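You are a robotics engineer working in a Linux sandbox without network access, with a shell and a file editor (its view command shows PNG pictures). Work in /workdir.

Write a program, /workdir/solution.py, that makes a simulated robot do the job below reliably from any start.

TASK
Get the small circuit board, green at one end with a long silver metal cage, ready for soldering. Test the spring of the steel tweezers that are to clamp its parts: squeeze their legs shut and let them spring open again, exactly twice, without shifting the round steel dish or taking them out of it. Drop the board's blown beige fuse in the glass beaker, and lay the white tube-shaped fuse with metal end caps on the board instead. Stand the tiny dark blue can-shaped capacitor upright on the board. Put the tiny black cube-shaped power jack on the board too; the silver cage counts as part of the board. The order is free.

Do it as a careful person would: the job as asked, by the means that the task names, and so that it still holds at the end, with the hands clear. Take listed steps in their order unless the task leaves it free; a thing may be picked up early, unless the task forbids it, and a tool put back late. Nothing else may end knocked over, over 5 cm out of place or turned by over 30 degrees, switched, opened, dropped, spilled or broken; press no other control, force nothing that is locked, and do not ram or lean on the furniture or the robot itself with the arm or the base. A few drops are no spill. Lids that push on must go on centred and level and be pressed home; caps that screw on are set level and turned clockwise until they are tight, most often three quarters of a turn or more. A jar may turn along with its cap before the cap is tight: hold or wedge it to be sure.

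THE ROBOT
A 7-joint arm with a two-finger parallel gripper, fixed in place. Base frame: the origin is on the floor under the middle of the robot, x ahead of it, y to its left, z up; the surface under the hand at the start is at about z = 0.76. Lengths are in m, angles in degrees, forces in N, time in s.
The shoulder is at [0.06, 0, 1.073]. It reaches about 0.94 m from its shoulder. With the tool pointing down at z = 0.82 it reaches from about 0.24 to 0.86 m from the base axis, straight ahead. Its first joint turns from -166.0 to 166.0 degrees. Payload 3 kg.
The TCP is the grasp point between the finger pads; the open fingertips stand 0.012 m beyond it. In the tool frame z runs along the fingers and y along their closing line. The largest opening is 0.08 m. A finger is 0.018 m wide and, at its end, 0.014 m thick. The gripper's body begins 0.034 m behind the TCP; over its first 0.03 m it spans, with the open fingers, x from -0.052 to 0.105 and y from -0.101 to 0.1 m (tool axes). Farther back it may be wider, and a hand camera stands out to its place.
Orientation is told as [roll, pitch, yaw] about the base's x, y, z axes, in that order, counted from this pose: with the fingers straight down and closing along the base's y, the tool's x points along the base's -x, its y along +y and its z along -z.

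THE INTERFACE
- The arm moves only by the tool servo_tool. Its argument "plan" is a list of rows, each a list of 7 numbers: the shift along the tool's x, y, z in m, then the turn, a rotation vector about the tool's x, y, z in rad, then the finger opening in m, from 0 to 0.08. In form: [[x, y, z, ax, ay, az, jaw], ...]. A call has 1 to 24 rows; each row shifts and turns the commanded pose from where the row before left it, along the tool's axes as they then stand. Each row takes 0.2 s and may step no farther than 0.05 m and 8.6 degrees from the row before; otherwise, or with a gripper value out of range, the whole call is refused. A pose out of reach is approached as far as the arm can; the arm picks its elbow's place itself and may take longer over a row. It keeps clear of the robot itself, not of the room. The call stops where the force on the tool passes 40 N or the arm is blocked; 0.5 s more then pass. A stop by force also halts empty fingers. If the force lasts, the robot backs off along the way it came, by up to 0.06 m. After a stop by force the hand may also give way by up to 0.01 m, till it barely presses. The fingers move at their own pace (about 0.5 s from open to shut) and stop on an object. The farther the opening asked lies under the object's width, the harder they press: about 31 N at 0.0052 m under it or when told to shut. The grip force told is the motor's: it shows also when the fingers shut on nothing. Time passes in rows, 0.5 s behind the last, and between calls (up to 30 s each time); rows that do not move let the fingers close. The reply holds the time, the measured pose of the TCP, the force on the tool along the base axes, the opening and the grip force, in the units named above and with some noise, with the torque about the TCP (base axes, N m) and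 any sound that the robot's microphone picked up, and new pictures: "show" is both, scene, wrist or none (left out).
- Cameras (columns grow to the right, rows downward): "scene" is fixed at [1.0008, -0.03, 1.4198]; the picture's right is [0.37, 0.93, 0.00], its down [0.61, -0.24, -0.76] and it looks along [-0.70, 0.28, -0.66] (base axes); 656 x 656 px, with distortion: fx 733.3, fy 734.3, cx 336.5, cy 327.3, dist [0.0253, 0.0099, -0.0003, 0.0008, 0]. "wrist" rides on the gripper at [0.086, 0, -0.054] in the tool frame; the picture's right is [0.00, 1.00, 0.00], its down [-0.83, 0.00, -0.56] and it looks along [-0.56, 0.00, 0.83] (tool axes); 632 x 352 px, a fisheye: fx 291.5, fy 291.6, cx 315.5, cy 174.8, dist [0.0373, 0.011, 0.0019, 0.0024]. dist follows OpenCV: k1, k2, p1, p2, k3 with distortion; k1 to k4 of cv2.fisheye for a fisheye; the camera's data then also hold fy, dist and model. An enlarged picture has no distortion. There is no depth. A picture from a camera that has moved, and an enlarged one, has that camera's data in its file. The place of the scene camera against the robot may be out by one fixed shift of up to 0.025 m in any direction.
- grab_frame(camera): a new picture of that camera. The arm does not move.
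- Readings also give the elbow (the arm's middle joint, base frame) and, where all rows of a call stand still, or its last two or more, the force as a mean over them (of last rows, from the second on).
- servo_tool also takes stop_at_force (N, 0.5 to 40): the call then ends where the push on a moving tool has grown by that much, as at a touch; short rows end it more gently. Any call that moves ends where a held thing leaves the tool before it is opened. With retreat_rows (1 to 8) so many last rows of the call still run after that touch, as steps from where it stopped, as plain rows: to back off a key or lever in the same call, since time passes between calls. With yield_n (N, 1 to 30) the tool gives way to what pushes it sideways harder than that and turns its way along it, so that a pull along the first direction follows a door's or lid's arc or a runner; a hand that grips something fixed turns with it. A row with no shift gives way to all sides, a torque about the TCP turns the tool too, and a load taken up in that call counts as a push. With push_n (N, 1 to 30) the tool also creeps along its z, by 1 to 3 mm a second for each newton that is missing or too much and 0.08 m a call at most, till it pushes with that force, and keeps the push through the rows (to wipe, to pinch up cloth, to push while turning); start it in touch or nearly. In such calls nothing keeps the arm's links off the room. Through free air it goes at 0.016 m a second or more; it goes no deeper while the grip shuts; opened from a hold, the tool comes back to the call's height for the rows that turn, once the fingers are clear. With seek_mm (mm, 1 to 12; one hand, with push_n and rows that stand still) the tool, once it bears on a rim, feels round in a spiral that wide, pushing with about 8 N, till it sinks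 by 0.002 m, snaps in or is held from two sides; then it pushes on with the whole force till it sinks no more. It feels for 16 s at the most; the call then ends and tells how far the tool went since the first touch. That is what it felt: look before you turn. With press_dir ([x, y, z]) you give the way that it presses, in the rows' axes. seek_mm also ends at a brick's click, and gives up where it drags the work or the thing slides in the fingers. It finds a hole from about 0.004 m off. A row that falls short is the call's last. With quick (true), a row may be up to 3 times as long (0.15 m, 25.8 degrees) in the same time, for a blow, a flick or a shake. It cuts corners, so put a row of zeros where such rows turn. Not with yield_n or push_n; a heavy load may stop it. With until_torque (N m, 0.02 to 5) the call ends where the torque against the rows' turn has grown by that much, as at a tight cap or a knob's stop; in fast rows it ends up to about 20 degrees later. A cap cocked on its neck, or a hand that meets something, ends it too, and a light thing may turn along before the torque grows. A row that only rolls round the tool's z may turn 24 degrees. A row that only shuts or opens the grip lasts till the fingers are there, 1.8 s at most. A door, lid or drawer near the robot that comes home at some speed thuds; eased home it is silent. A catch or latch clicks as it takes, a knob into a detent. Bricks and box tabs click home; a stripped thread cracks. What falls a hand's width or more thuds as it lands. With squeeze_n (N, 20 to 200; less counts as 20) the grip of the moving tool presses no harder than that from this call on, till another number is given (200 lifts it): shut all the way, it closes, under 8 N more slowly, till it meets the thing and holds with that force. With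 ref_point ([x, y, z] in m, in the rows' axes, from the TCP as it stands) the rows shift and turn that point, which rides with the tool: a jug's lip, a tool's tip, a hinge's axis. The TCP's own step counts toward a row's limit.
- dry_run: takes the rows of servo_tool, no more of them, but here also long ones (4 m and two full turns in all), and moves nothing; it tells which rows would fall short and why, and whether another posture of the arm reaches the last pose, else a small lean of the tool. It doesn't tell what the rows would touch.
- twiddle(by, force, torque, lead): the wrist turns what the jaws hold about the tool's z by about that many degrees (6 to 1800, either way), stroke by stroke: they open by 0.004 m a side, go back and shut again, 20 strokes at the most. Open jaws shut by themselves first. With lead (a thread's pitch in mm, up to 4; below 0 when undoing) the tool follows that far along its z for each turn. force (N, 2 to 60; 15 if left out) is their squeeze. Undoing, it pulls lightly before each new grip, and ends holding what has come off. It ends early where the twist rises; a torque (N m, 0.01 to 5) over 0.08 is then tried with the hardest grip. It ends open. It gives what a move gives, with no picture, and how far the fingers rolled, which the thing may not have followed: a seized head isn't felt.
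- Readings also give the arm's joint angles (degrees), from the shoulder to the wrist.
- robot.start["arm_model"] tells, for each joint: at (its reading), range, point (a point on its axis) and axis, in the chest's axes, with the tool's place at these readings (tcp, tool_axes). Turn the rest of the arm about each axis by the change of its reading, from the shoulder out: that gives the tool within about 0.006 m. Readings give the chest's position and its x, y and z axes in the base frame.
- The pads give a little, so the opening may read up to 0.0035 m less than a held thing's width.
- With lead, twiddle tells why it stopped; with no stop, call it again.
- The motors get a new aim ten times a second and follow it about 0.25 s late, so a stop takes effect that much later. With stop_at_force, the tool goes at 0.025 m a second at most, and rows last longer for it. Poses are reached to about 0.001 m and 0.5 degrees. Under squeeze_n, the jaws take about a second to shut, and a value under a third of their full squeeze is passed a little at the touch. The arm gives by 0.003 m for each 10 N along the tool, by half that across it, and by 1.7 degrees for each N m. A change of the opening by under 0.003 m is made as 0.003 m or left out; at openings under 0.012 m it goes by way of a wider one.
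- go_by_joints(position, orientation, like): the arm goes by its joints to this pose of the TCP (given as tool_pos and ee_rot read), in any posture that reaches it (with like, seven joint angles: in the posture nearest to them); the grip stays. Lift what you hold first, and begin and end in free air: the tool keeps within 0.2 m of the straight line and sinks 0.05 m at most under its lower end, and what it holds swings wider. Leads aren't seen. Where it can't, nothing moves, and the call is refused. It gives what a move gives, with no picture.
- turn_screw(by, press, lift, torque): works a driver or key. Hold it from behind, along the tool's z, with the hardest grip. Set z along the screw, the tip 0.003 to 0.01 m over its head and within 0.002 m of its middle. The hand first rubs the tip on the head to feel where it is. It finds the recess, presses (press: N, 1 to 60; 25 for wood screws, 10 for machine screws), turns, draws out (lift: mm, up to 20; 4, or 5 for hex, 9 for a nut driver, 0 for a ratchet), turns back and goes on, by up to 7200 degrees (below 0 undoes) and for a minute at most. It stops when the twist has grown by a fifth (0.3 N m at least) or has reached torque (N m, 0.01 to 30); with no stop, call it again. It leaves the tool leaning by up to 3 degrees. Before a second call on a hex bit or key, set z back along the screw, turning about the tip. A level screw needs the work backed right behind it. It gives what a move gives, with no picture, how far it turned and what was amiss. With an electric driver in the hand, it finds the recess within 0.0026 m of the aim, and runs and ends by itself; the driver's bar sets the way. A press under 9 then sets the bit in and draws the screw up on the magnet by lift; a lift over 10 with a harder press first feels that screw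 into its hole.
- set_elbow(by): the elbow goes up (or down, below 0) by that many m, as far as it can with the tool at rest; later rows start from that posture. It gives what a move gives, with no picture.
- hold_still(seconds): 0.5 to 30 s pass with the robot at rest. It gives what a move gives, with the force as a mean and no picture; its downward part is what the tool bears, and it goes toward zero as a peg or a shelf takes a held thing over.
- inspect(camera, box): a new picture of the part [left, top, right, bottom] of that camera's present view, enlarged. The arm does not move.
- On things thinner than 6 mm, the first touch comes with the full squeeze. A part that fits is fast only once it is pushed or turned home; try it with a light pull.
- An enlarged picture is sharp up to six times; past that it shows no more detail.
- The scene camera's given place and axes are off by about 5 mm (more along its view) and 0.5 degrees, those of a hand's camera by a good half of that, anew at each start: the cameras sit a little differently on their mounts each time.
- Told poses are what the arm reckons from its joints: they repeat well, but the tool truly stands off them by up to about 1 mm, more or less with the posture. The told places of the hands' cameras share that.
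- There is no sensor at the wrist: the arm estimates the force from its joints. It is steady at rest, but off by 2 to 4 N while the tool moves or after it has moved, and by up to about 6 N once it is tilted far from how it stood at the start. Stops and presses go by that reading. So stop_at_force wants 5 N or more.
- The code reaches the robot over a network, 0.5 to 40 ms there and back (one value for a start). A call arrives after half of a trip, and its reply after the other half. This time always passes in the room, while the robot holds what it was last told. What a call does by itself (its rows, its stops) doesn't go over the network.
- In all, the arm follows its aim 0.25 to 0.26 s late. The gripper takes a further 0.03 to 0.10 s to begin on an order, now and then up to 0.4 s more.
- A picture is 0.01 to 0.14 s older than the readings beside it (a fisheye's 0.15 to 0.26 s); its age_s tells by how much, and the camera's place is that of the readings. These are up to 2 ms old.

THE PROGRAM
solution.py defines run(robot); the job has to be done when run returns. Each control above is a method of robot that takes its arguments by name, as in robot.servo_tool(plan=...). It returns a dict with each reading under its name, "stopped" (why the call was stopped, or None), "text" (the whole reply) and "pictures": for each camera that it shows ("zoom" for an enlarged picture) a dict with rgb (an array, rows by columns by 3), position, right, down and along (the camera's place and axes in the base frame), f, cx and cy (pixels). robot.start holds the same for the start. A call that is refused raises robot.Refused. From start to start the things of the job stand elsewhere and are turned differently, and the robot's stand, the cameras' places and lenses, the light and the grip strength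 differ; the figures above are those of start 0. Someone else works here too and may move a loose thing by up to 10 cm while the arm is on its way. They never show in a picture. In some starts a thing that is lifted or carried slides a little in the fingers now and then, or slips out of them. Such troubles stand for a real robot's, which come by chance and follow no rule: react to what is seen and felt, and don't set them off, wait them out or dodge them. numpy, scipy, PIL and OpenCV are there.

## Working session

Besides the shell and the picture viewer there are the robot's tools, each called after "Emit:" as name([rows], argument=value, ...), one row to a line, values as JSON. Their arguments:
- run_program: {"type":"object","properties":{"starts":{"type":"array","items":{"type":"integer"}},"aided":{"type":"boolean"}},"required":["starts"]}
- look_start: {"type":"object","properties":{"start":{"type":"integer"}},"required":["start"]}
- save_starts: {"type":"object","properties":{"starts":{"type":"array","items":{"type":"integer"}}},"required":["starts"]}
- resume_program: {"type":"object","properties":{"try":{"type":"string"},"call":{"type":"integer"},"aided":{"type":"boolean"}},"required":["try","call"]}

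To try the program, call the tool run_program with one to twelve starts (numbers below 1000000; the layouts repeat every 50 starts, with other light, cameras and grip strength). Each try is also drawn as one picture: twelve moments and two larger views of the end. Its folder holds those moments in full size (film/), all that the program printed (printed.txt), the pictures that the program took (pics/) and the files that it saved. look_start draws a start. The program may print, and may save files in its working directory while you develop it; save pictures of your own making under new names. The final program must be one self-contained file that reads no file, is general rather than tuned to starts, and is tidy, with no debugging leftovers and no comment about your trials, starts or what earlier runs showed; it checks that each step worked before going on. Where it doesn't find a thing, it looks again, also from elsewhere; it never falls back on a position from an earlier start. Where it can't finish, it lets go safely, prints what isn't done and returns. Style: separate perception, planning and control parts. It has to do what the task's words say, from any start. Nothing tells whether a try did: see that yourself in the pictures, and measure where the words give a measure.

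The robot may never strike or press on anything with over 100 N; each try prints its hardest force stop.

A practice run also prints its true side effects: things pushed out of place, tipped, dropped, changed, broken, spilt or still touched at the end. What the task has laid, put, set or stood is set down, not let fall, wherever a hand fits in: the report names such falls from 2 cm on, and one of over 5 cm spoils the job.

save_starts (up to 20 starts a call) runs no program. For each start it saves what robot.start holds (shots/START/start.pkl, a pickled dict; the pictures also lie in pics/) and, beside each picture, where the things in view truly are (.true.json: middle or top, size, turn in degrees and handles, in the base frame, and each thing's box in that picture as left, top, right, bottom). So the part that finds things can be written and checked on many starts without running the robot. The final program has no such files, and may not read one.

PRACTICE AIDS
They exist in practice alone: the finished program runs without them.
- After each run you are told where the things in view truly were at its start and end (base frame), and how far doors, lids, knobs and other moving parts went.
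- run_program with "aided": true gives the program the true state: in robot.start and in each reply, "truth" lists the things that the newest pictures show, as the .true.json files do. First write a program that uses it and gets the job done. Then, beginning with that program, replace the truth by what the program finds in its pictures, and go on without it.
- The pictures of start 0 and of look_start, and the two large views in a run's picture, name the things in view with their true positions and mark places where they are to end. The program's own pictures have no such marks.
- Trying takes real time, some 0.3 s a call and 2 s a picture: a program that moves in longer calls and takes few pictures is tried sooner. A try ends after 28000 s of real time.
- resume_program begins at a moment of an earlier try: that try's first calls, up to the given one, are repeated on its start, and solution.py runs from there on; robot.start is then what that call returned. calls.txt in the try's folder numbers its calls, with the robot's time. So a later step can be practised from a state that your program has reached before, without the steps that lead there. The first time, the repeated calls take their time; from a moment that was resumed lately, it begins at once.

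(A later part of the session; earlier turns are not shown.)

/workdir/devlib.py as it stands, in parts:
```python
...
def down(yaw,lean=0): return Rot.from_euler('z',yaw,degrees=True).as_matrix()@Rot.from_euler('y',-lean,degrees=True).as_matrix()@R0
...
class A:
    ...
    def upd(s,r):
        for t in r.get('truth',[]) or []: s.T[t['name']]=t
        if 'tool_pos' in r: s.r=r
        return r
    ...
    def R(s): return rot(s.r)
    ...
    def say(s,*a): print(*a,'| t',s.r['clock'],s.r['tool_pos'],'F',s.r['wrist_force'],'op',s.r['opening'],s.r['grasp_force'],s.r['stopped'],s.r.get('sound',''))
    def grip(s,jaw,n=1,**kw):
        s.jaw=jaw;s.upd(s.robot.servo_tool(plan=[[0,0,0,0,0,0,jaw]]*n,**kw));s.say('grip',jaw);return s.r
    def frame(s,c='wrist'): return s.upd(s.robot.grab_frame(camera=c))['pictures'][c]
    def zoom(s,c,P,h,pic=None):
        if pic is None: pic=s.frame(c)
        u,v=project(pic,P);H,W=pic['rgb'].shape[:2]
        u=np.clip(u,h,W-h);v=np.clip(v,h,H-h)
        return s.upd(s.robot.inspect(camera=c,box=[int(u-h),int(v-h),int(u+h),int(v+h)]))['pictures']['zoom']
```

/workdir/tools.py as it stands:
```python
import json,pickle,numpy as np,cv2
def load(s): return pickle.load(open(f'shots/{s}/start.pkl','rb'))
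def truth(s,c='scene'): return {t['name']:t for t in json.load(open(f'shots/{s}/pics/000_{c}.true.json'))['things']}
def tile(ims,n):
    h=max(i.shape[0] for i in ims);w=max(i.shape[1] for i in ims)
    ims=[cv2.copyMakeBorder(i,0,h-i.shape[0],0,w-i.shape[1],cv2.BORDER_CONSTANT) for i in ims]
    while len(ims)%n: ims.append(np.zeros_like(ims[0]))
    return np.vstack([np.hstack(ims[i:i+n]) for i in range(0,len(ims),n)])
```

Emit:
run_program(starts=[0], aided=true)

```text
start 0: the program ran to its end; ended at 42 s after 55 calls; force stops 0; side effects: none; picture: runs/004_start0/film.png
truly, at the start (base frame, m): tweezers leg middle [0.6, 0.17, 0.778], turned to -0.0 degrees (shut 0.0, open 5.0); beige ceramic fuse middle [0.387, 0.419, 0.769], turned -45.0 degrees; small glass beaker middle [0.291, 0.254, 0.788], turned -23.0 degrees; blue capacitor middle [0.61, 0.364, 0.77], turned -43.0 degrees; card slot board middle [0.401, 0.405, 0.763], turned -45.0 degrees; white ceramic fuse middle [0.721, 0.307, 0.763], turned 120.0 degrees; spare power jack middle [0.488, 0.079, 0.765], turned 89.0 degrees; grey penlight cell middle [0.493, 0.483, 0.767], turned 49.0 degrees; blue penlight cell middle [0.444, 0.533, 0.767], turned 35.0 degrees; coin cell middle [0.373, 0.547, 0.762], turned -45.0 degrees; spare processor chip middle [0.387, 0.596, 0.762], turned -39.0 degrees
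truly, at the end (base frame, m): tweezers leg middle [0.6, 0.17, 0.778], turned to -0.0 degrees (shut 0.0, open 5.0); beige ceramic fuse middle [0.387, 0.419, 0.769], turned -45.0 degrees; small glass beaker middle [0.291, 0.254, 0.788], turned -23.0 degrees; blue capacitor middle [0.61, 0.364, 0.77], turned -43.0 degrees; card slot board middle [0.401, 0.405, 0.763], turned -45.0 degrees; white ceramic fuse middle [0.721, 0.307, 0.763], turned 120.0 degrees; spare power jack middle [0.488, 0.079, 0.765], turned 89.0 degrees; multimeter dial middle [0.064, 0.694, 0.79], turned to 0.0 degrees (shut 0.0, open 144.0); white keyboard brush middle [-0.036, 0.719, 0.771], turned -124.0 degrees; black multimeter middle [0.069, 0.698, 0.775], turned -46.0 degrees; red test lead middle [0.101, 0.698, 0.779]; brush slider middle [0.002, 0.775, 0.771], slid to 0.0 (shut 0.0, open 0.019); blue cross screwdriver middle [-0.074, 0.81, 0.771], turned -124.0 degrees; grey cleaning pen middle [-0.037, 0.815, 0.765], turned -122.0 degrees; black test lead middle [0.131, 0.639, 0.767]; steel spacer pin middle [0.082, 0.813, 0.761], turned -45.0 degrees
truly, parts that move: tweezers leg turns from 0 (shut) to 5 (open) degrees: -0 at the start, -0 to -0 on the way, -0 at the end; supply volts knob turns from 0 (shut) to 270 (open) degrees: 0 at the start, 0 to 0 on the way, 0 at the end; supply current limit knob turns from 0 (shut) to 270 (open) degrees: 0 at the start, 0 to 0 on the way, 0 at the end; supply power switch turns from 0 (shut) to 40 (open) degrees: -0 at the start, -0 to -0 on the way, -0 at the end; top left parts cabinet drawer slides from 0 (shut) to 125 (open) mm: 0 at the start, 0 to 0 on the way, 0 at the end; solder station heat knob turns from 0 (shut) to 180 (open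) degrees: 0 at the start, 0 to 0 on the way, 0 at the end; multimeter dial turns from 0 (shut) to 144 (open) degrees: 0 at the start, 0 to 0 on the way, 0 at the end; brush slider slides from 0 (shut) to 19 (open) mm: 0 at the start, 0 to 0 on the way, 0 at the end
zers leg [ 0.544 -0.304  0.778] None None None
beige ceramic fuse [0.57  0.023 0.769] [0.032, 0.006, 0.006] -45.0 [0.766, 0.772]
small glass beaker [ 0.385 -0.026  0.788] [0.052, 0.051, 0.055] -23.0 [0.76, 0.815]
blue capacitor [ 0.689 -0.174  0.77 ] [0.01, 0.01, 0.021] -43.0 [0.76, 0.781]
card slot board [0.57  0.003 0.763] [0.126, 0.048, 0.006] -45.0 [0.76, 0.766]
white ceramic fuse [ 0.727 -0.293  0.763] [0.032, 0.006, 0.006] 120.0 [0.76, 0.766]
spare power jack [ 0.401 -0.289  0.765] [0.011, 0.014, 0.011] 89.0 [0.76, 0.771]
grey penlight cell [ 0.69  -0.007  0.767] [0.05, 0.014, 0.014] 49.0 [0.76, 0.774]
blue penlight cell [0.691 0.063 0.767] [0.05, 0.014, 0.014] 35.0 [0.76, 0.774]
coin cell [0.651 0.123 0.762] [0.02, 0.02, 0.003] -45.0 [0.76, 0.763]
spare processor chip [0.695 0.148 0.762] [0.035, 0.035, 0.004] -39.0 [0.76, 0.764]
steel tweezers [ 0.55  -0.305  0.778] [0.118, 0.008, 0.006] -47.0 [0.775, 0.781]
steel parts dish [ 0.55  -0.317  0.781] [0.15, 0.146, 0.042] -45.0 [0.76, 0.802]
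power resistor [ 0.69  -0.247  0.765] [0.061, 0.01, 0.01] -35.0 [0.76, 0.77]
supply volts knob [ 0.822 -0.255  0.826] None None None
soldering iron cord [ 0.797 -0.05   0.766] None None None
supply current limit knob [ 0.823 -0.311  0.826] None None None
supply power switch [ 0.819 -0.242  0.784] None None None
alcohol bottle cap [ 0.91  -0.48   0.873] [0.026, 0.026, 0.016] -45.0 [0.865, 0.881]
top left parts cabinet drawer [ 0.975 -0.59   0.993] None None None
bench power supply [ 0.929 -0.28   0.835] [0.125, 0.223, 0.15] -45.0 [0.76, 0.91]
solder station heat knob [0.887 0.084 0.788] None None None
soldering iron [ 0.94  -0.06   0.793] [0.18, 0.018, 0.018] -135.0 [0.784, 0.802]
black test lead [0.544 0.359 0.767] None None None
multimeter dial [0.536 0.445 0.79 ] None None None
red test lead [0.565 0.422 0.779] None None None
black multimeter [0.542 0.445 0.775] [0.078, 0.132, 0.03] -46.0 [0.76, 0.79]
black test probe [0.696 0.259 0.765] [0.11, 0.01, 0.01] -136.0 [0.76, 0.77]
red test probe [0.696 0.294 0.765] [0.11, 0.01, 0.01] -136.0 [0.76, 0.77]
white rag [0.69  0.42  0.778] None None None
white keyboard brush [0.483 0.534 0.771] [0.115, 0.046, 0.022] -124.0 [0.76, 0.782]
brush slider [0.549 0.547 0.771] None None None
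blue cross screwdriver [0.52  0.625 0.771] [0.179, 0.021, 0.021] -124.0 [0.76, 0.781]
grey cleaning pen [0.55  0.602 0.765] [0.118, 0.015, 0.011] -122.0 [0.76, 0.771]
steel spacer pin [0.633 0.517 0.761] [0.013, 0.016, 0.003] -45.0 [0.76, 0.763]
```

```bash
cd /workdir; cat runs/004_start0/printed.txt | cut -c1-700; python3 -c "
from tools import *
import glob
fs=sorted(glob.glob('runs/004_start0/pics/*wrist.png'));print(fs)
cv2.imwrite('v/a.png',tile([cv2.imread(f) for f in fs[1:]],2))
"
```

```text
go err mm [ 0.5 -0.3  0.9] deg [-0.2  0.1  0.3] | t 1.8 [0.5005, 0.2997, 1.0509] F [0.7, -0.6, 0.6] op 0.0799 0.1 None 
[[ 0.4978  0.2979  1.05   -0.2     0.1    45.1   ]
 [ 0.5002  0.2999  1.0506 -0.2     0.1    45.1   ]
 [ 0.4979  0.2978  1.05   -0.2     0.1    45.    ]
 [ 0.4998  0.2997  1.0499 -0.2     0.1    45.1   ]
 [ 0.4975  0.2976  1.0497 -0.2     0.1    45.1   ]
 [ 0.4997  0.3002  1.0497 -0.2     0.1    45.1   ]
 [ 0.4981  0.298   1.0496 -0.2     0.1    45.1   ]
 [ 0.5     0.2997  1.0499 -0.2     0.1    45.    ]
 [ 0.4981  0.2983  1.0499 -0.2     0.1    45.    ]
 [ 0.4999  0.2996  1.0498 -0.2     0.1    45.1   ]
 [ 0.498   0.298   1.0497 -0.2     0.1    45.1   ]
 [ 0.5004  0.2999  1.0497 -0.2     0.1    45.    ]]
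[[ 0.4999  0.2993  1.0297 -0.2     0.1    45.1   ]
 [ 0.4996  0.2998  1.0501 -0.2     0.1    45.    ]
 [ 0.5003  0.3     1.0302 -0.2     0.1    45.    ]
 [ 0.4996  0.2996  1.0494 -0.2     0.1    45.    ]
 [ 0.5     0.2995  1.0295 -0.2     0.1    45.    ]
 [ 0.4999  0.2994  1.0503 -0.2     0.1    45.    ]
 [ 0.4999  0.2992  1.0299 -0.2     0.1    45.    ]
 [ 0.4998  0.2995  1.0503 -0.2     0.1    45.    ]
 [ 0.5001  0.2996  1.03   -0.2     0.1    45.    ]
 [ 0.5001  0.2997  1.0502 -0.2     0.1    45.    ]
 [ 0.5003  0.3     1.0299 -0.2     0.1    45.1   ]
 [ 0.4998  0.3     1.0499 -0.2     0.1    45.    ]]
0.8 0 [ 0.  0. -1.] {'stopped': None, 'text': 'every row is in reach', 'every row is in reach': '', 'truth': [{'name': 'tweezers leg', 'centre': [0.6, 0.17, 0.778], 'moves': 'turns', 'axis': [0.0, 0.0, 1.0], 'pivot': [0.568, 0.207, 0.778], 'now': -0.0, 'shut_open': [0.0, 5.0]}, {'name': 'beige ceramic fuse', 'centre': [0.387, 0.419, 0.769], 'size': [0.032, 0.006, 0.006], 'yaw': -45.0, 'tilt': 0, 'foot_top_z': [0.766, 0.772]}, {'name': 'small glass beaker', 'centre': [0.291, 0.254, 0.788], 'size': [0.052, 0.051, 0.055], 'yaw': -23.0, 'tilt': 0, 'foot_top_z': [0.76, 0.815]}, {'name': 'blue capacitor', 'centre': [0.61, 0.364, 0.77], 'size': [0.01, 0.01, 0.021], 'yaw': -43.0, 'tilt': 0, 'foot_to
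0.83 0 [ 0.  0. -1.] {'stopped': None, 'text': 'every row is in reach', 'every row is in reach': '', 'truth': [{'name': 'tweezers leg', 'centre': [0.6, 0.17, 0.778], 'moves': 'turns', 'axis': [0.0, 0.0, 1.0], 'pivot': [0.568, 0.207, 0.778], 'now': -0.0, 'shut_open': [0.0, 5.0]}, {'name': 'beige ceramic fuse', 'centre': [0.387, 0.419, 0.769], 'size': [0.032, 0.006, 0.006], 'yaw': -45.0, 'tilt': 0, 'foot_top_z': [0.766, 0.772]}, {'name': 'small glass beaker', 'centre': [0.291, 0.254, 0.788], 'size': [0.052, 0.051, 0.055], 'yaw': -23.0, 'tilt': 0, 'foot_top_z': [0.76, 0.815]}, {'name': 'blue capacitor', 'centre': [0.61, 0.364, 0.77], 'size': [0.01, 0.01, 0.021], 'yaw': -43.0, 'tilt': 0, 'foot_t
0.85 0 [ 0.  0. -1.] {'stopped': None, 'text': 'every row is in reach', 'every row is in reach': '', 'truth': [{'name': 'tweezers leg', 'centre': [0.6, 0.17, 0.778], 'moves': 'turns', 'axis': [0.0, 0.0, 1.0], 'pivot': [0.568, 0.207, 0.778], 'now': -0.0, 'shut_open': [0.0, 5.0]}, {'name': 'beige ceramic fuse', 'centre': [0.387, 0.419, 0.769], 'size': [0.032, 0.006, 0.006], 'yaw': -45.0, 'tilt': 0, 'foot_top_z': [0.766, 0.772]}, {'name': 'small glass beaker', 'centre': [0.291, 0.254, 0.788], 'size': [0.052, 0.051, 0.055], 'yaw': -23.0, 'tilt': 0, 'foot_top_z': [0.76, 0.815]}, {'name': 'blue capacitor', 'centre': [0.61, 0.364, 0.77], 'size': [0.01, 0.01, 0.021], 'yaw': -43.0, 'tilt': 0, 'foot_t
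0.88 0 [ 0.  0. -1.] {'stopped': None, 'text': 'would fall short: row 1 (row 1: the arm is stretched; short by 0.03 m and 2.0 degrees; no clear posture reaches the last pose from here; it does with the tool turned by [12.0, -28.0, 0.0] degrees about the base axes)', 'would fall short': 'row 1 (row 1: the arm is stretched; short by 0.03 m and 2.0 degrees; no clear posture reaches the last pose from here; it does with the tool turned by [12.0, -28.0, 0.0] degrees about the base axes)', 'truth': [{'name': 'tweezers leg', 'centre': [0.6, 0.17, 0.778], 'moves': 'turns', 'axis': [0.0, 0.0, 1.0], 'pivot': [0.568, 0.207, 0.778], 'now': -0.0, 'shut_open': [0.0, 5.0]}, {'name': 'beige ceramic fuse', '
0.88 10 [ 0.16  0.07 -0.98] {'stopped': None, 'text': 'every row is in reach', 'every row is in reach': '', 'truth': [{'name': 'tweezers leg', 'centre': [0.6, 0.17, 0.778], 'moves': 'turns', 'axis': [0.0, 0.0, 1.0], 'pivot': [0.568, 0.207, 0.778], 'now': -0.0, 'shut_open': [0.0, 5.0]}, {'name': 'beige ceramic fuse', 'centre': [0.387, 0.419, 0.769], 'size': [0.032, 0.006, 0.006], 'yaw': -45.0, 'tilt': 0, 'foot_top_z': [0.766, 0.772]}, {'name': 'small glass beaker', 'centre': [0.291, 0.254, 0.788], 'size': [0.052, 0.051, 0.055], 'yaw': -23.0, 'tilt': 0, 'foot_top_z': [0.76, 0.815]}, {'name': 'blue capacitor', 'centre': [0.61, 0.364, 0.77], 'size': [0.01, 0.01, 0.021], 'yaw': -43.0, 'tilt': 0, 
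0.88 20 [ 0.31  0.13 -0.94] {'stopped': None, 'text': 'every row is in reach', 'every row is in reach': '', 'truth': [{'name': 'tweezers leg', 'centre': [0.6, 0.17, 0.778], 'moves': 'turns', 'axis': [0.0, 0.0, 1.0], 'pivot': [0.568, 0.207, 0.778], 'now': -0.0, 'shut_open': [0.0, 5.0]}, {'name': 'beige ceramic fuse', 'centre': [0.387, 0.419, 0.769], 'size': [0.032, 0.006, 0.006], 'yaw': -45.0, 'tilt': 0, 'foot_top_z': [0.766, 0.772]}, {'name': 'small glass beaker', 'centre': [0.291, 0.254, 0.788], 'size': [0.052, 0.051, 0.055], 'yaw': -23.0, 'tilt': 0, 'foot_top_z': [0.76, 0.815]}, {'name': 'blue capacitor', 'centre': [0.61, 0.364, 0.77], 'size': [0.01, 0.01, 0.021], 'yaw': -43.0, 'tilt': 0, 
0.92 20 [ 0.31  0.13 -0.94] {'stopped': None, 'text': 'would fall short: row 1 (row 1: the arm is stretched; short by 0.007 m and 0.0 degrees; no clear posture reaches the last pose from here)', 'would fall short': 'row 1 (row 1: the arm is stretched; short by 0.007 m and 0.0 degrees; no clear posture reaches the last pose from here)', 'truth': [{'name': 'tweezers leg', 'centre': [0.6, 0.17, 0.778], 'moves': 'turns', 'axis': [0.0, 0.0, 1.0], 'pivot': [0.568, 0.207, 0.778], 'now': -0.0, 'shut_open': [0.0, 5.0]}, {'name': 'beige ceramic fuse', 'centre': [0.387, 0.419, 0.769], 'size': [0.032, 0.006, 0.006], 'yaw': -45.0, 'tilt': 0, 'foot_top_z': [0.766, 0.772]}, {'name': 'small glass beaker', '
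0.92 30 [ 0.46  0.2  -0.87] {'stopped': None, 'text': 'every row is in reach', 'every row is in reach': '', 'truth': [{'name': 'tweezers leg', 'centre': [0.6, 0.17, 0.778], 'moves': 'turns', 'axis': [0.0, 0.0, 1.0], 'pivot': [0.568, 0.207, 0.778], 'now': -0.0, 'shut_open': [0.0, 5.0]}, {'name': 'beige ceramic fuse', 'centre': [0.387, 0.419, 0.769], 'size': [0.032, 0.006, 0.006], 'yaw': -45.0, 'tilt': 0, 'foot_top_z': [0.766, 0.772]}, {'name': 'small glass beaker', 'centre': [0.291, 0.254, 0.788], 'size': [0.052, 0.051, 0.055], 'yaw': -23.0, 'tilt': 0, 'foot_top_z': [0.76, 0.815]}, {'name': 'blue capacitor', 'centre': [0.61, 0.364, 0.77], 'size': [0.01, 0.01, 0.021], 'yaw': -43.0, 'tilt': 0, 
0.3 0 [ 0.  0. -1.] {'stopped': None, 'text': 'every row is in reach', 'every row is in reach': '', 'truth': [{'name': 'tweezers leg', 'centre': [0.6, 0.17, 0.778], 'moves': 'turns', 'axis': [0.0, 0.0, 1.0], 'pivot': [0.568, 0.207, 0.778], 'now': -0.0, 'shut_open': [0.0, 5.0]}, {'name': 'beige ceramic fuse', 'centre': [0.387, 0.419, 0.769], 'size': [0.032, 0.006, 0.006], 'yaw': -45.0, 'tilt': 0, 'foot_top_z': [0.766, 0.772]}, {'name': 'small glass beaker', 'centre': [0.291, 0.254, 0.788], 'size': [0.052, 0.051, 0.055], 'yaw': -23.0, 'tilt': 0, 'foot_top_z': [0.76, 0.815]}, {'name': 'blue capacitor', 'centre': [0.61, 0.364, 0.77], 'size': [0.01, 0.01, 0.021], 'yaw': -43.0, 'tilt': 0, 'foot_to
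0.26 0 [ 0.  0. -1.] {'stopped': None, 'text': 'every row is in reach', 'every row is in reach': '', 'truth': [{'name': 'tweezers leg', 'centre': [0.6, 0.17, 0.778], 'moves': 'turns', 'axis': [0.0, 0.0, 1.0], 'pivot': [0.568, 0.207, 0.778], 'now': -0.0, 'shut_open': [0.0, 5.0]}, {'name': 'beige ceramic fuse', 'centre': [0.387, 0.419, 0.769], 'size': [0.032, 0.006, 0.006], 'yaw': -45.0, 'tilt': 0, 'foot_top_z': [0.766, 0.772]}, {'name': 'small glass beaker', 'centre': [0.291, 0.254, 0.788], 'size': [0.052, 0.051, 0.055], 'yaw': -23.0, 'tilt': 0, 'foot_top_z': [0.76, 0.815]}, {'name': 'blue capacitor', 'centre': [0.61, 0.364, 0.77], 'size': [0.01, 0.01, 0.021], 'yaw': -43.0, 'tilt': 0, 'foot_t
go err mm [ 0.3 -1.  -1. ] deg [ 0.3  0.1 -0.1] | t 24.1 [0.6721, -0.0364, 1.149] F [0.6, 1.1, -0.4] op 0.0799 0.0 None 
go err mm [-53.7 -53.2  -0.4] deg [ 0.1 -0.1  0. ] | t 25.6 [0.7595, 0.0529, 1.1496] F [1.3, -1.2, -0.8] op 0.0799 0.0 None 
go err mm [-1.1 -0.1 -0.4] deg [-0.3  0.1  0.1] | t 28.2 [0.4939, 0.1413, 1.1496] F [1.7, -0.1, 0.4] op 0.0799 0.1 None 
go err mm [0.4 0.8 0.8] deg [ 0.2  0.2 -0.1] | t 29.9 [0.6368, 0.2836, 1.1508] F [0.5, -1.3, 0.7] op 0.0799 0.0 None 
go err mm [ 0.  -1.1 -1.2] deg [ 0.1 -0.2 -0.2] | t 32.2 [0.3182, 0.3171, 1.1488] F [1.9, -0.9, 0.0] op 0.0799 0.0 None 
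go err mm [0.3 0.2 0. ] deg [-0.   0.1  0.4] | t 34.0 [0.4599, 0.4598, 1.15] F [-1.1, -2.0, -1.4] op 0.0799 0.0 None 
go err mm [-0.2  1.3 -0.7] deg [-0.1 -0.2  0.2] | t 36.3 [0.1412, 0.4963, 1.1493] F [1.1, -1.1, -0.3] op 0.0799 0.0 None 
go err mm [ 1.1 -0.8 -0.6] deg [ 0.1  0.3 -0.2] | t 38.0 [0.2839, 0.6356, 1.1494] F [0.6, -2.1, -0.2] op 0.0799 0.0 None 
go err mm [ 0.2  1.4 -0.2] deg [-0.1 -0.5 -0.4] | t 40.4 [-0.0352, 0.6732, 1.1498] F [1.2, -1.0, -0.1] op 0.0799 0.0 None 
go err mm [-106.9 -106.6   -1.3] deg [-0.1  0.1  0.1] | t 41.8 [-0.0008, 0.7066, 1.1487] F [0.6, -0.3, -0.9] op 0.0799 0.1 None 
tweezers leg [ 0.544 -0.304  0.778] None None None
beige ceramic fuse [0.57  0.023 0.769] [0.032, 0.006, 0.006] -45.0 [0.766, 0.772]
small glass beaker [ 0.385 -0.026  0.788] [0.052, 0.051, 0.055] -23.0 [0.76, 0.815]
blue capacitor [ 0.689 -0.174  0.77 ] [0.01, 0.01, 0.021] -43.0 [0.76, 0.781]
card slot board [0.57  0.003 0.763] [0.126, 0.048, 0.006] -45.0 [0.76, 0.766]
white ceramic fuse [ 0.727 -0.293  0.763] [0.032, 0.006, 0.006] 120.0 [0.76, 0.766]
spare power jack [ 0.401 -0.289  0.765] [0.011, 0.014, 0.011] 89.0 [0.76, 0.771]
grey penlight cell [ 0.69  -0.007  0.767] [0.05, 0.014, 0.014] 49.0 [0.76, 0.774]
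blue penlight cell [0.691 0.063 0.767] [0.05, 0.014, 0.014] 35.0 [0.76, 0.774]
coin cell [0.651 0.123 0.762] [0.02, 0.02, 0.003] -45.0 [0.76, 0.763]
spare processor chip [0.695 0.148 0.762] [0.035, 0.035, 0.004] -39.0 [0.76, 0.764]
steel tweezers [ 0.55  -0.305  0.778] [0.118, 0.008, 0.006] -47.0 [0.775, 0.781]
steel parts dish [ 0.55  -0.317  0.781] [0.15, 0.146, 0.042] -45.0 [0.76, 0.802]
power resistor [ 0.69  -0.247  0.765] [0.061, 0.01, 0.01] -35.0 [0.76, 0.77]
supply volts knob [ 0.822 -0.255  0.826] None None None
soldering iron cord [ 0.797 -0.05   0.766] None None None
supply current limit knob [ 0.823 -0.311  0.826] None None None
supply power switch [ 0.819 -0.242  0.784] None None None
alcohol bottle cap [ 0.91  -0.48   0.873] [0.026, 0.026, 0.016] -45.0 [0.865, 0.881]
top left parts cabinet drawer [ 0.975 -0.59   0.993] None None None
bench power supply [ 0.929 -0.28   0.835] [0.125, 0.223, 0.15] -45.0 [0.76, 0.91]
solder station heat knob [0.887 0.084 0.788] None None None
soldering iron [ 0.94  -0.06   0.793] [0.18, 0.018, 0.018] -135.0 [0.784, 0.802]
black test lead [0.544 0.359 0.767] None None None
multimeter dial [0.536 0.445 0.79 ] None None None
red test lead [0.565 0.422 0.779] None None None
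black multimeter [0.542 0.445 0.775] [0.078, 0.132, 0.03] -46.0 [0.76, 0.79]
black test probe [0.696 0.259 0.765] [0.11, 0.01, 0.01] -136.0 [0.76, 0.77]
red test probe [0.696 0.294 0.765] [0.11, 0.01, 0.01] -136.0 [0.76, 0.77]
white rag [0.69  0.42  0.778] None None None
white keyboard brush [0.483 0.534 0.771] [0.115, 0.046, 0.022] -124.0 [0.76, 0.782]
brush slider [0.549 0.547 0.771] None None None
blue cross screwdriver [0.52  0.625 0.771] [0.179, 0.021, 0.021] -124.0 [0.76, 0.781]
grey cleaning pen [0.55  0.602 0.765] [0.118, 0.015, 0.011] -122.0 [0.76, 0.771]
steel spacer pin [0.633 0.517 0.761] [0.013, 0.016, 0.003] -45.0 [0.76, 0.763]
['runs/004_start0/pics/000_wrist.png', 'runs/004_start0/pics/041_wrist.png', 'runs/004_start0/pics/043_wrist.png', 'runs/004_start0/pics/046_wrist.png', 'runs/004_start0/pics/048_wrist.png', 'runs/004_start0/pics/050_wrist.png', 'runs/004_start0/pics/053_wrist.png', 'runs/004_start0/pics/055_wrist.png', 'runs/004_start0/pics/057_wrist.png', 'runs/004_start0/pics/060_wrist.png', 'runs/004_start0/pics/062_wrist.png']
```

```bash
cd /workdir; cat >> devlib.py <<'E'
class B(A):
    """tracks the commanded pose"""
    def __init__(s,robot):
        A.__init__(s,robot);s.cp=s.p;s.cR=s.R;s.last={};s.quiet=False;s.watch()
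    def watch(s):
        for n,t in s.T.items():
            c=np.array(t['centre'])
            if n in s.last and np.linalg.norm(c-s.last[n])>0.0025: print('    MOVED',n,s.last[n],'->',c,'yaw',t.get('yaw'),'tilt',t.get('tilt'),'rel tool',np.round(1000*s.R.T@(c-s.p)))
            if n not in s.last or np.linalg.norm(c-s.last[n])>0.0025: s.last[n]=c
    def go(s,p,R=None,jaw=None,step=0.04,**kw):
        if jaw is not None: s.jaw=jaw
        if R is None: R=s.cR
        p=np.array(p,float);p0=s.cp;Rc=s.cR
        rv=Rot.from_matrix(Rc.T@R).as_rotvec()
        n=int(max(1,np.ceil(np.linalg.norm(p-p0)/step),np.ceil(np.linalg.norm(rv)/0.14)))
        rows=[list(map(float,[*((Rc@Rot.from_rotvec(rv*i/n).as_matrix()).T@(p-p0)/n),*(rv/n),s.jaw])) for i in range(n)]
        for i in range(0,len(rows),24):
            s.upd(s.robot.servo_tool(plan=rows[i:i+24],**kw))
            if s.r['stopped']: break
        s.cp,s.cR=p,R
        if s.r['stopped'] or np.linalg.norm(s.p-p)>.004: s.cp,s.cR=s.p,s.R
        s.say('go err',np.round((s.p-p)*1000,1),s.r.get('heard',''));s.watch()
        return s.r
E
cat > solution.py <<'E'
import sys; sys.path.insert(0,'/workdir')
from devlib import *
def wrap(a): return (a+180)%360-180
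def run(robot):
    a=B(robot)
    def see(n):
        a.frame('wrist');a.watch();return a.T[n]
    def tipdrop(lean): return 0.012*np.cos(np.radians(lean))+0.009*abs(np.sin(np.radians(lean)))
    def choose(t,name):
        c=np.array(t['centre']);az=np.degrees(np.arctan2(c[1],c[0]));r=np.hypot(*c[:2])
        head=a.T['card slot board']['yaw']+90
        if name=='blue capacitor': opts=[(head,0.010)]
        elif 'jack' in name: opts=[(t['yaw']+90*k,0.014) for k in range(4)]
        elif r>.76: opts=[(t['yaw']+90*k,0.032 if k%2 else .006) for k in range(4)]
        else: opts=[(t['yaw']+180*k,0.006) for k in range(2)]
        y,w=min(opts,key=lambda o:abs(wrap(o[0]-head-1)))
        return head+wrap(y-head),w,(20 if r>.8 else 0)
    def pick(name,floor,clear):
        for k in range(3):
            t=a.T[name];c=np.array(t['centre'])
            yaw,w,lean=choose(t,name);R=down(yaw,lean)
            a.go([*a.cp[:2],0.93]);a.go([c[0],c[1],0.93],R,jaw=w+0.02)
            a.go([c[0],c[1],0.83],R)
            t=see(name)
            if np.linalg.norm(c-t['centre'])<.003: break
        z=floor+clear+tipdrop(lean)
        p=c+R[:,2]*(z-c[2])/R[2,2] if lean==0 else np.array([*(c[:2]-R[:2,2]*0.005),z])
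        print('PICK',name,yaw,lean,w)
        a.go(p+[0,0,.015]);a.go(p,step=.004,stop_at_force=6)
        a.grip(0.0);print('   ',see(name))
        a.go(p+[0,0,.02],step=.01);t=see(name);print('   ',t,np.round(1000*a.R.T@(t['centre']-a.p)))
        a.go([*p[:2],.86]);t=see(name);print('   ',t,np.round(1000*a.R.T@(t['centre']-a.p)))
        return yaw,lean,p-np.array([c[0],c[1],floor]),w
    def place(name,xy,yaw,g):
        y0,lean,off,w=g
        off=Rot.from_euler('z',yaw-y0,degrees=True).apply(off)
        p=np.array([*xy,0.766])+off
        a.go([*p[:2],.86],down(yaw,lean));t=see(name);print('   ',t,np.round(1000*a.R.T@(t['centre']-a.p)))
        if a.r['opening']<0.001: print('LOST',name);a.frame('scene');a.watch();return False
        a.go(p+[0,0,.008]);a.go(p-[0,0,.003],step=.0015,stop_at_force=5);print('   touch',np.round(1000*(a.p-p),1))
        a.grip(w+0.008);print('   ',see(name))
        a.go([*p[:2],.84],step=.02);print('   ',see(name));return True
    b=a.T['card slot board'];bc=np.array(b['centre'][:2]);bx=np.array([np.cos(np.radians(b['yaw'])),np.sin(np.radians(b['yaw']))])
    g=pick('beige ceramic fuse',0.766,0.001)
    c=np.array(a.T['small glass beaker']['centre']);a.go([c[0],c[1],.86]);c=np.array(see('small glass beaker')['centre'])
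    a.go([c[0],c[1],.86]);a.go([c[0],c[1],.815],step=.005,stop_at_force=6);a.grip(0.011);print(a.r['text']);a.go([c[0],c[1],.87]);print(see('beige ceramic fuse'))
    for name,x,clear in (('white ceramic fuse',-.024,.001),('spare power jack',-.052,.003),('blue capacitor',.002,.009)):
        for k in range(2):
            g=pick(name,0.76,clear)
            yaw=b['yaw']+(90 if g[3]==0.032 else 0 if 'fuse' in name else 180)
            if place(name,bc+bx*x,yaw,g): break
    a.go([*a.cp[:2],.93]);a.frame('scene');a.watch();a.zoom('wrist',[*bc,.766],90)
E
```

```text
(no output)
```

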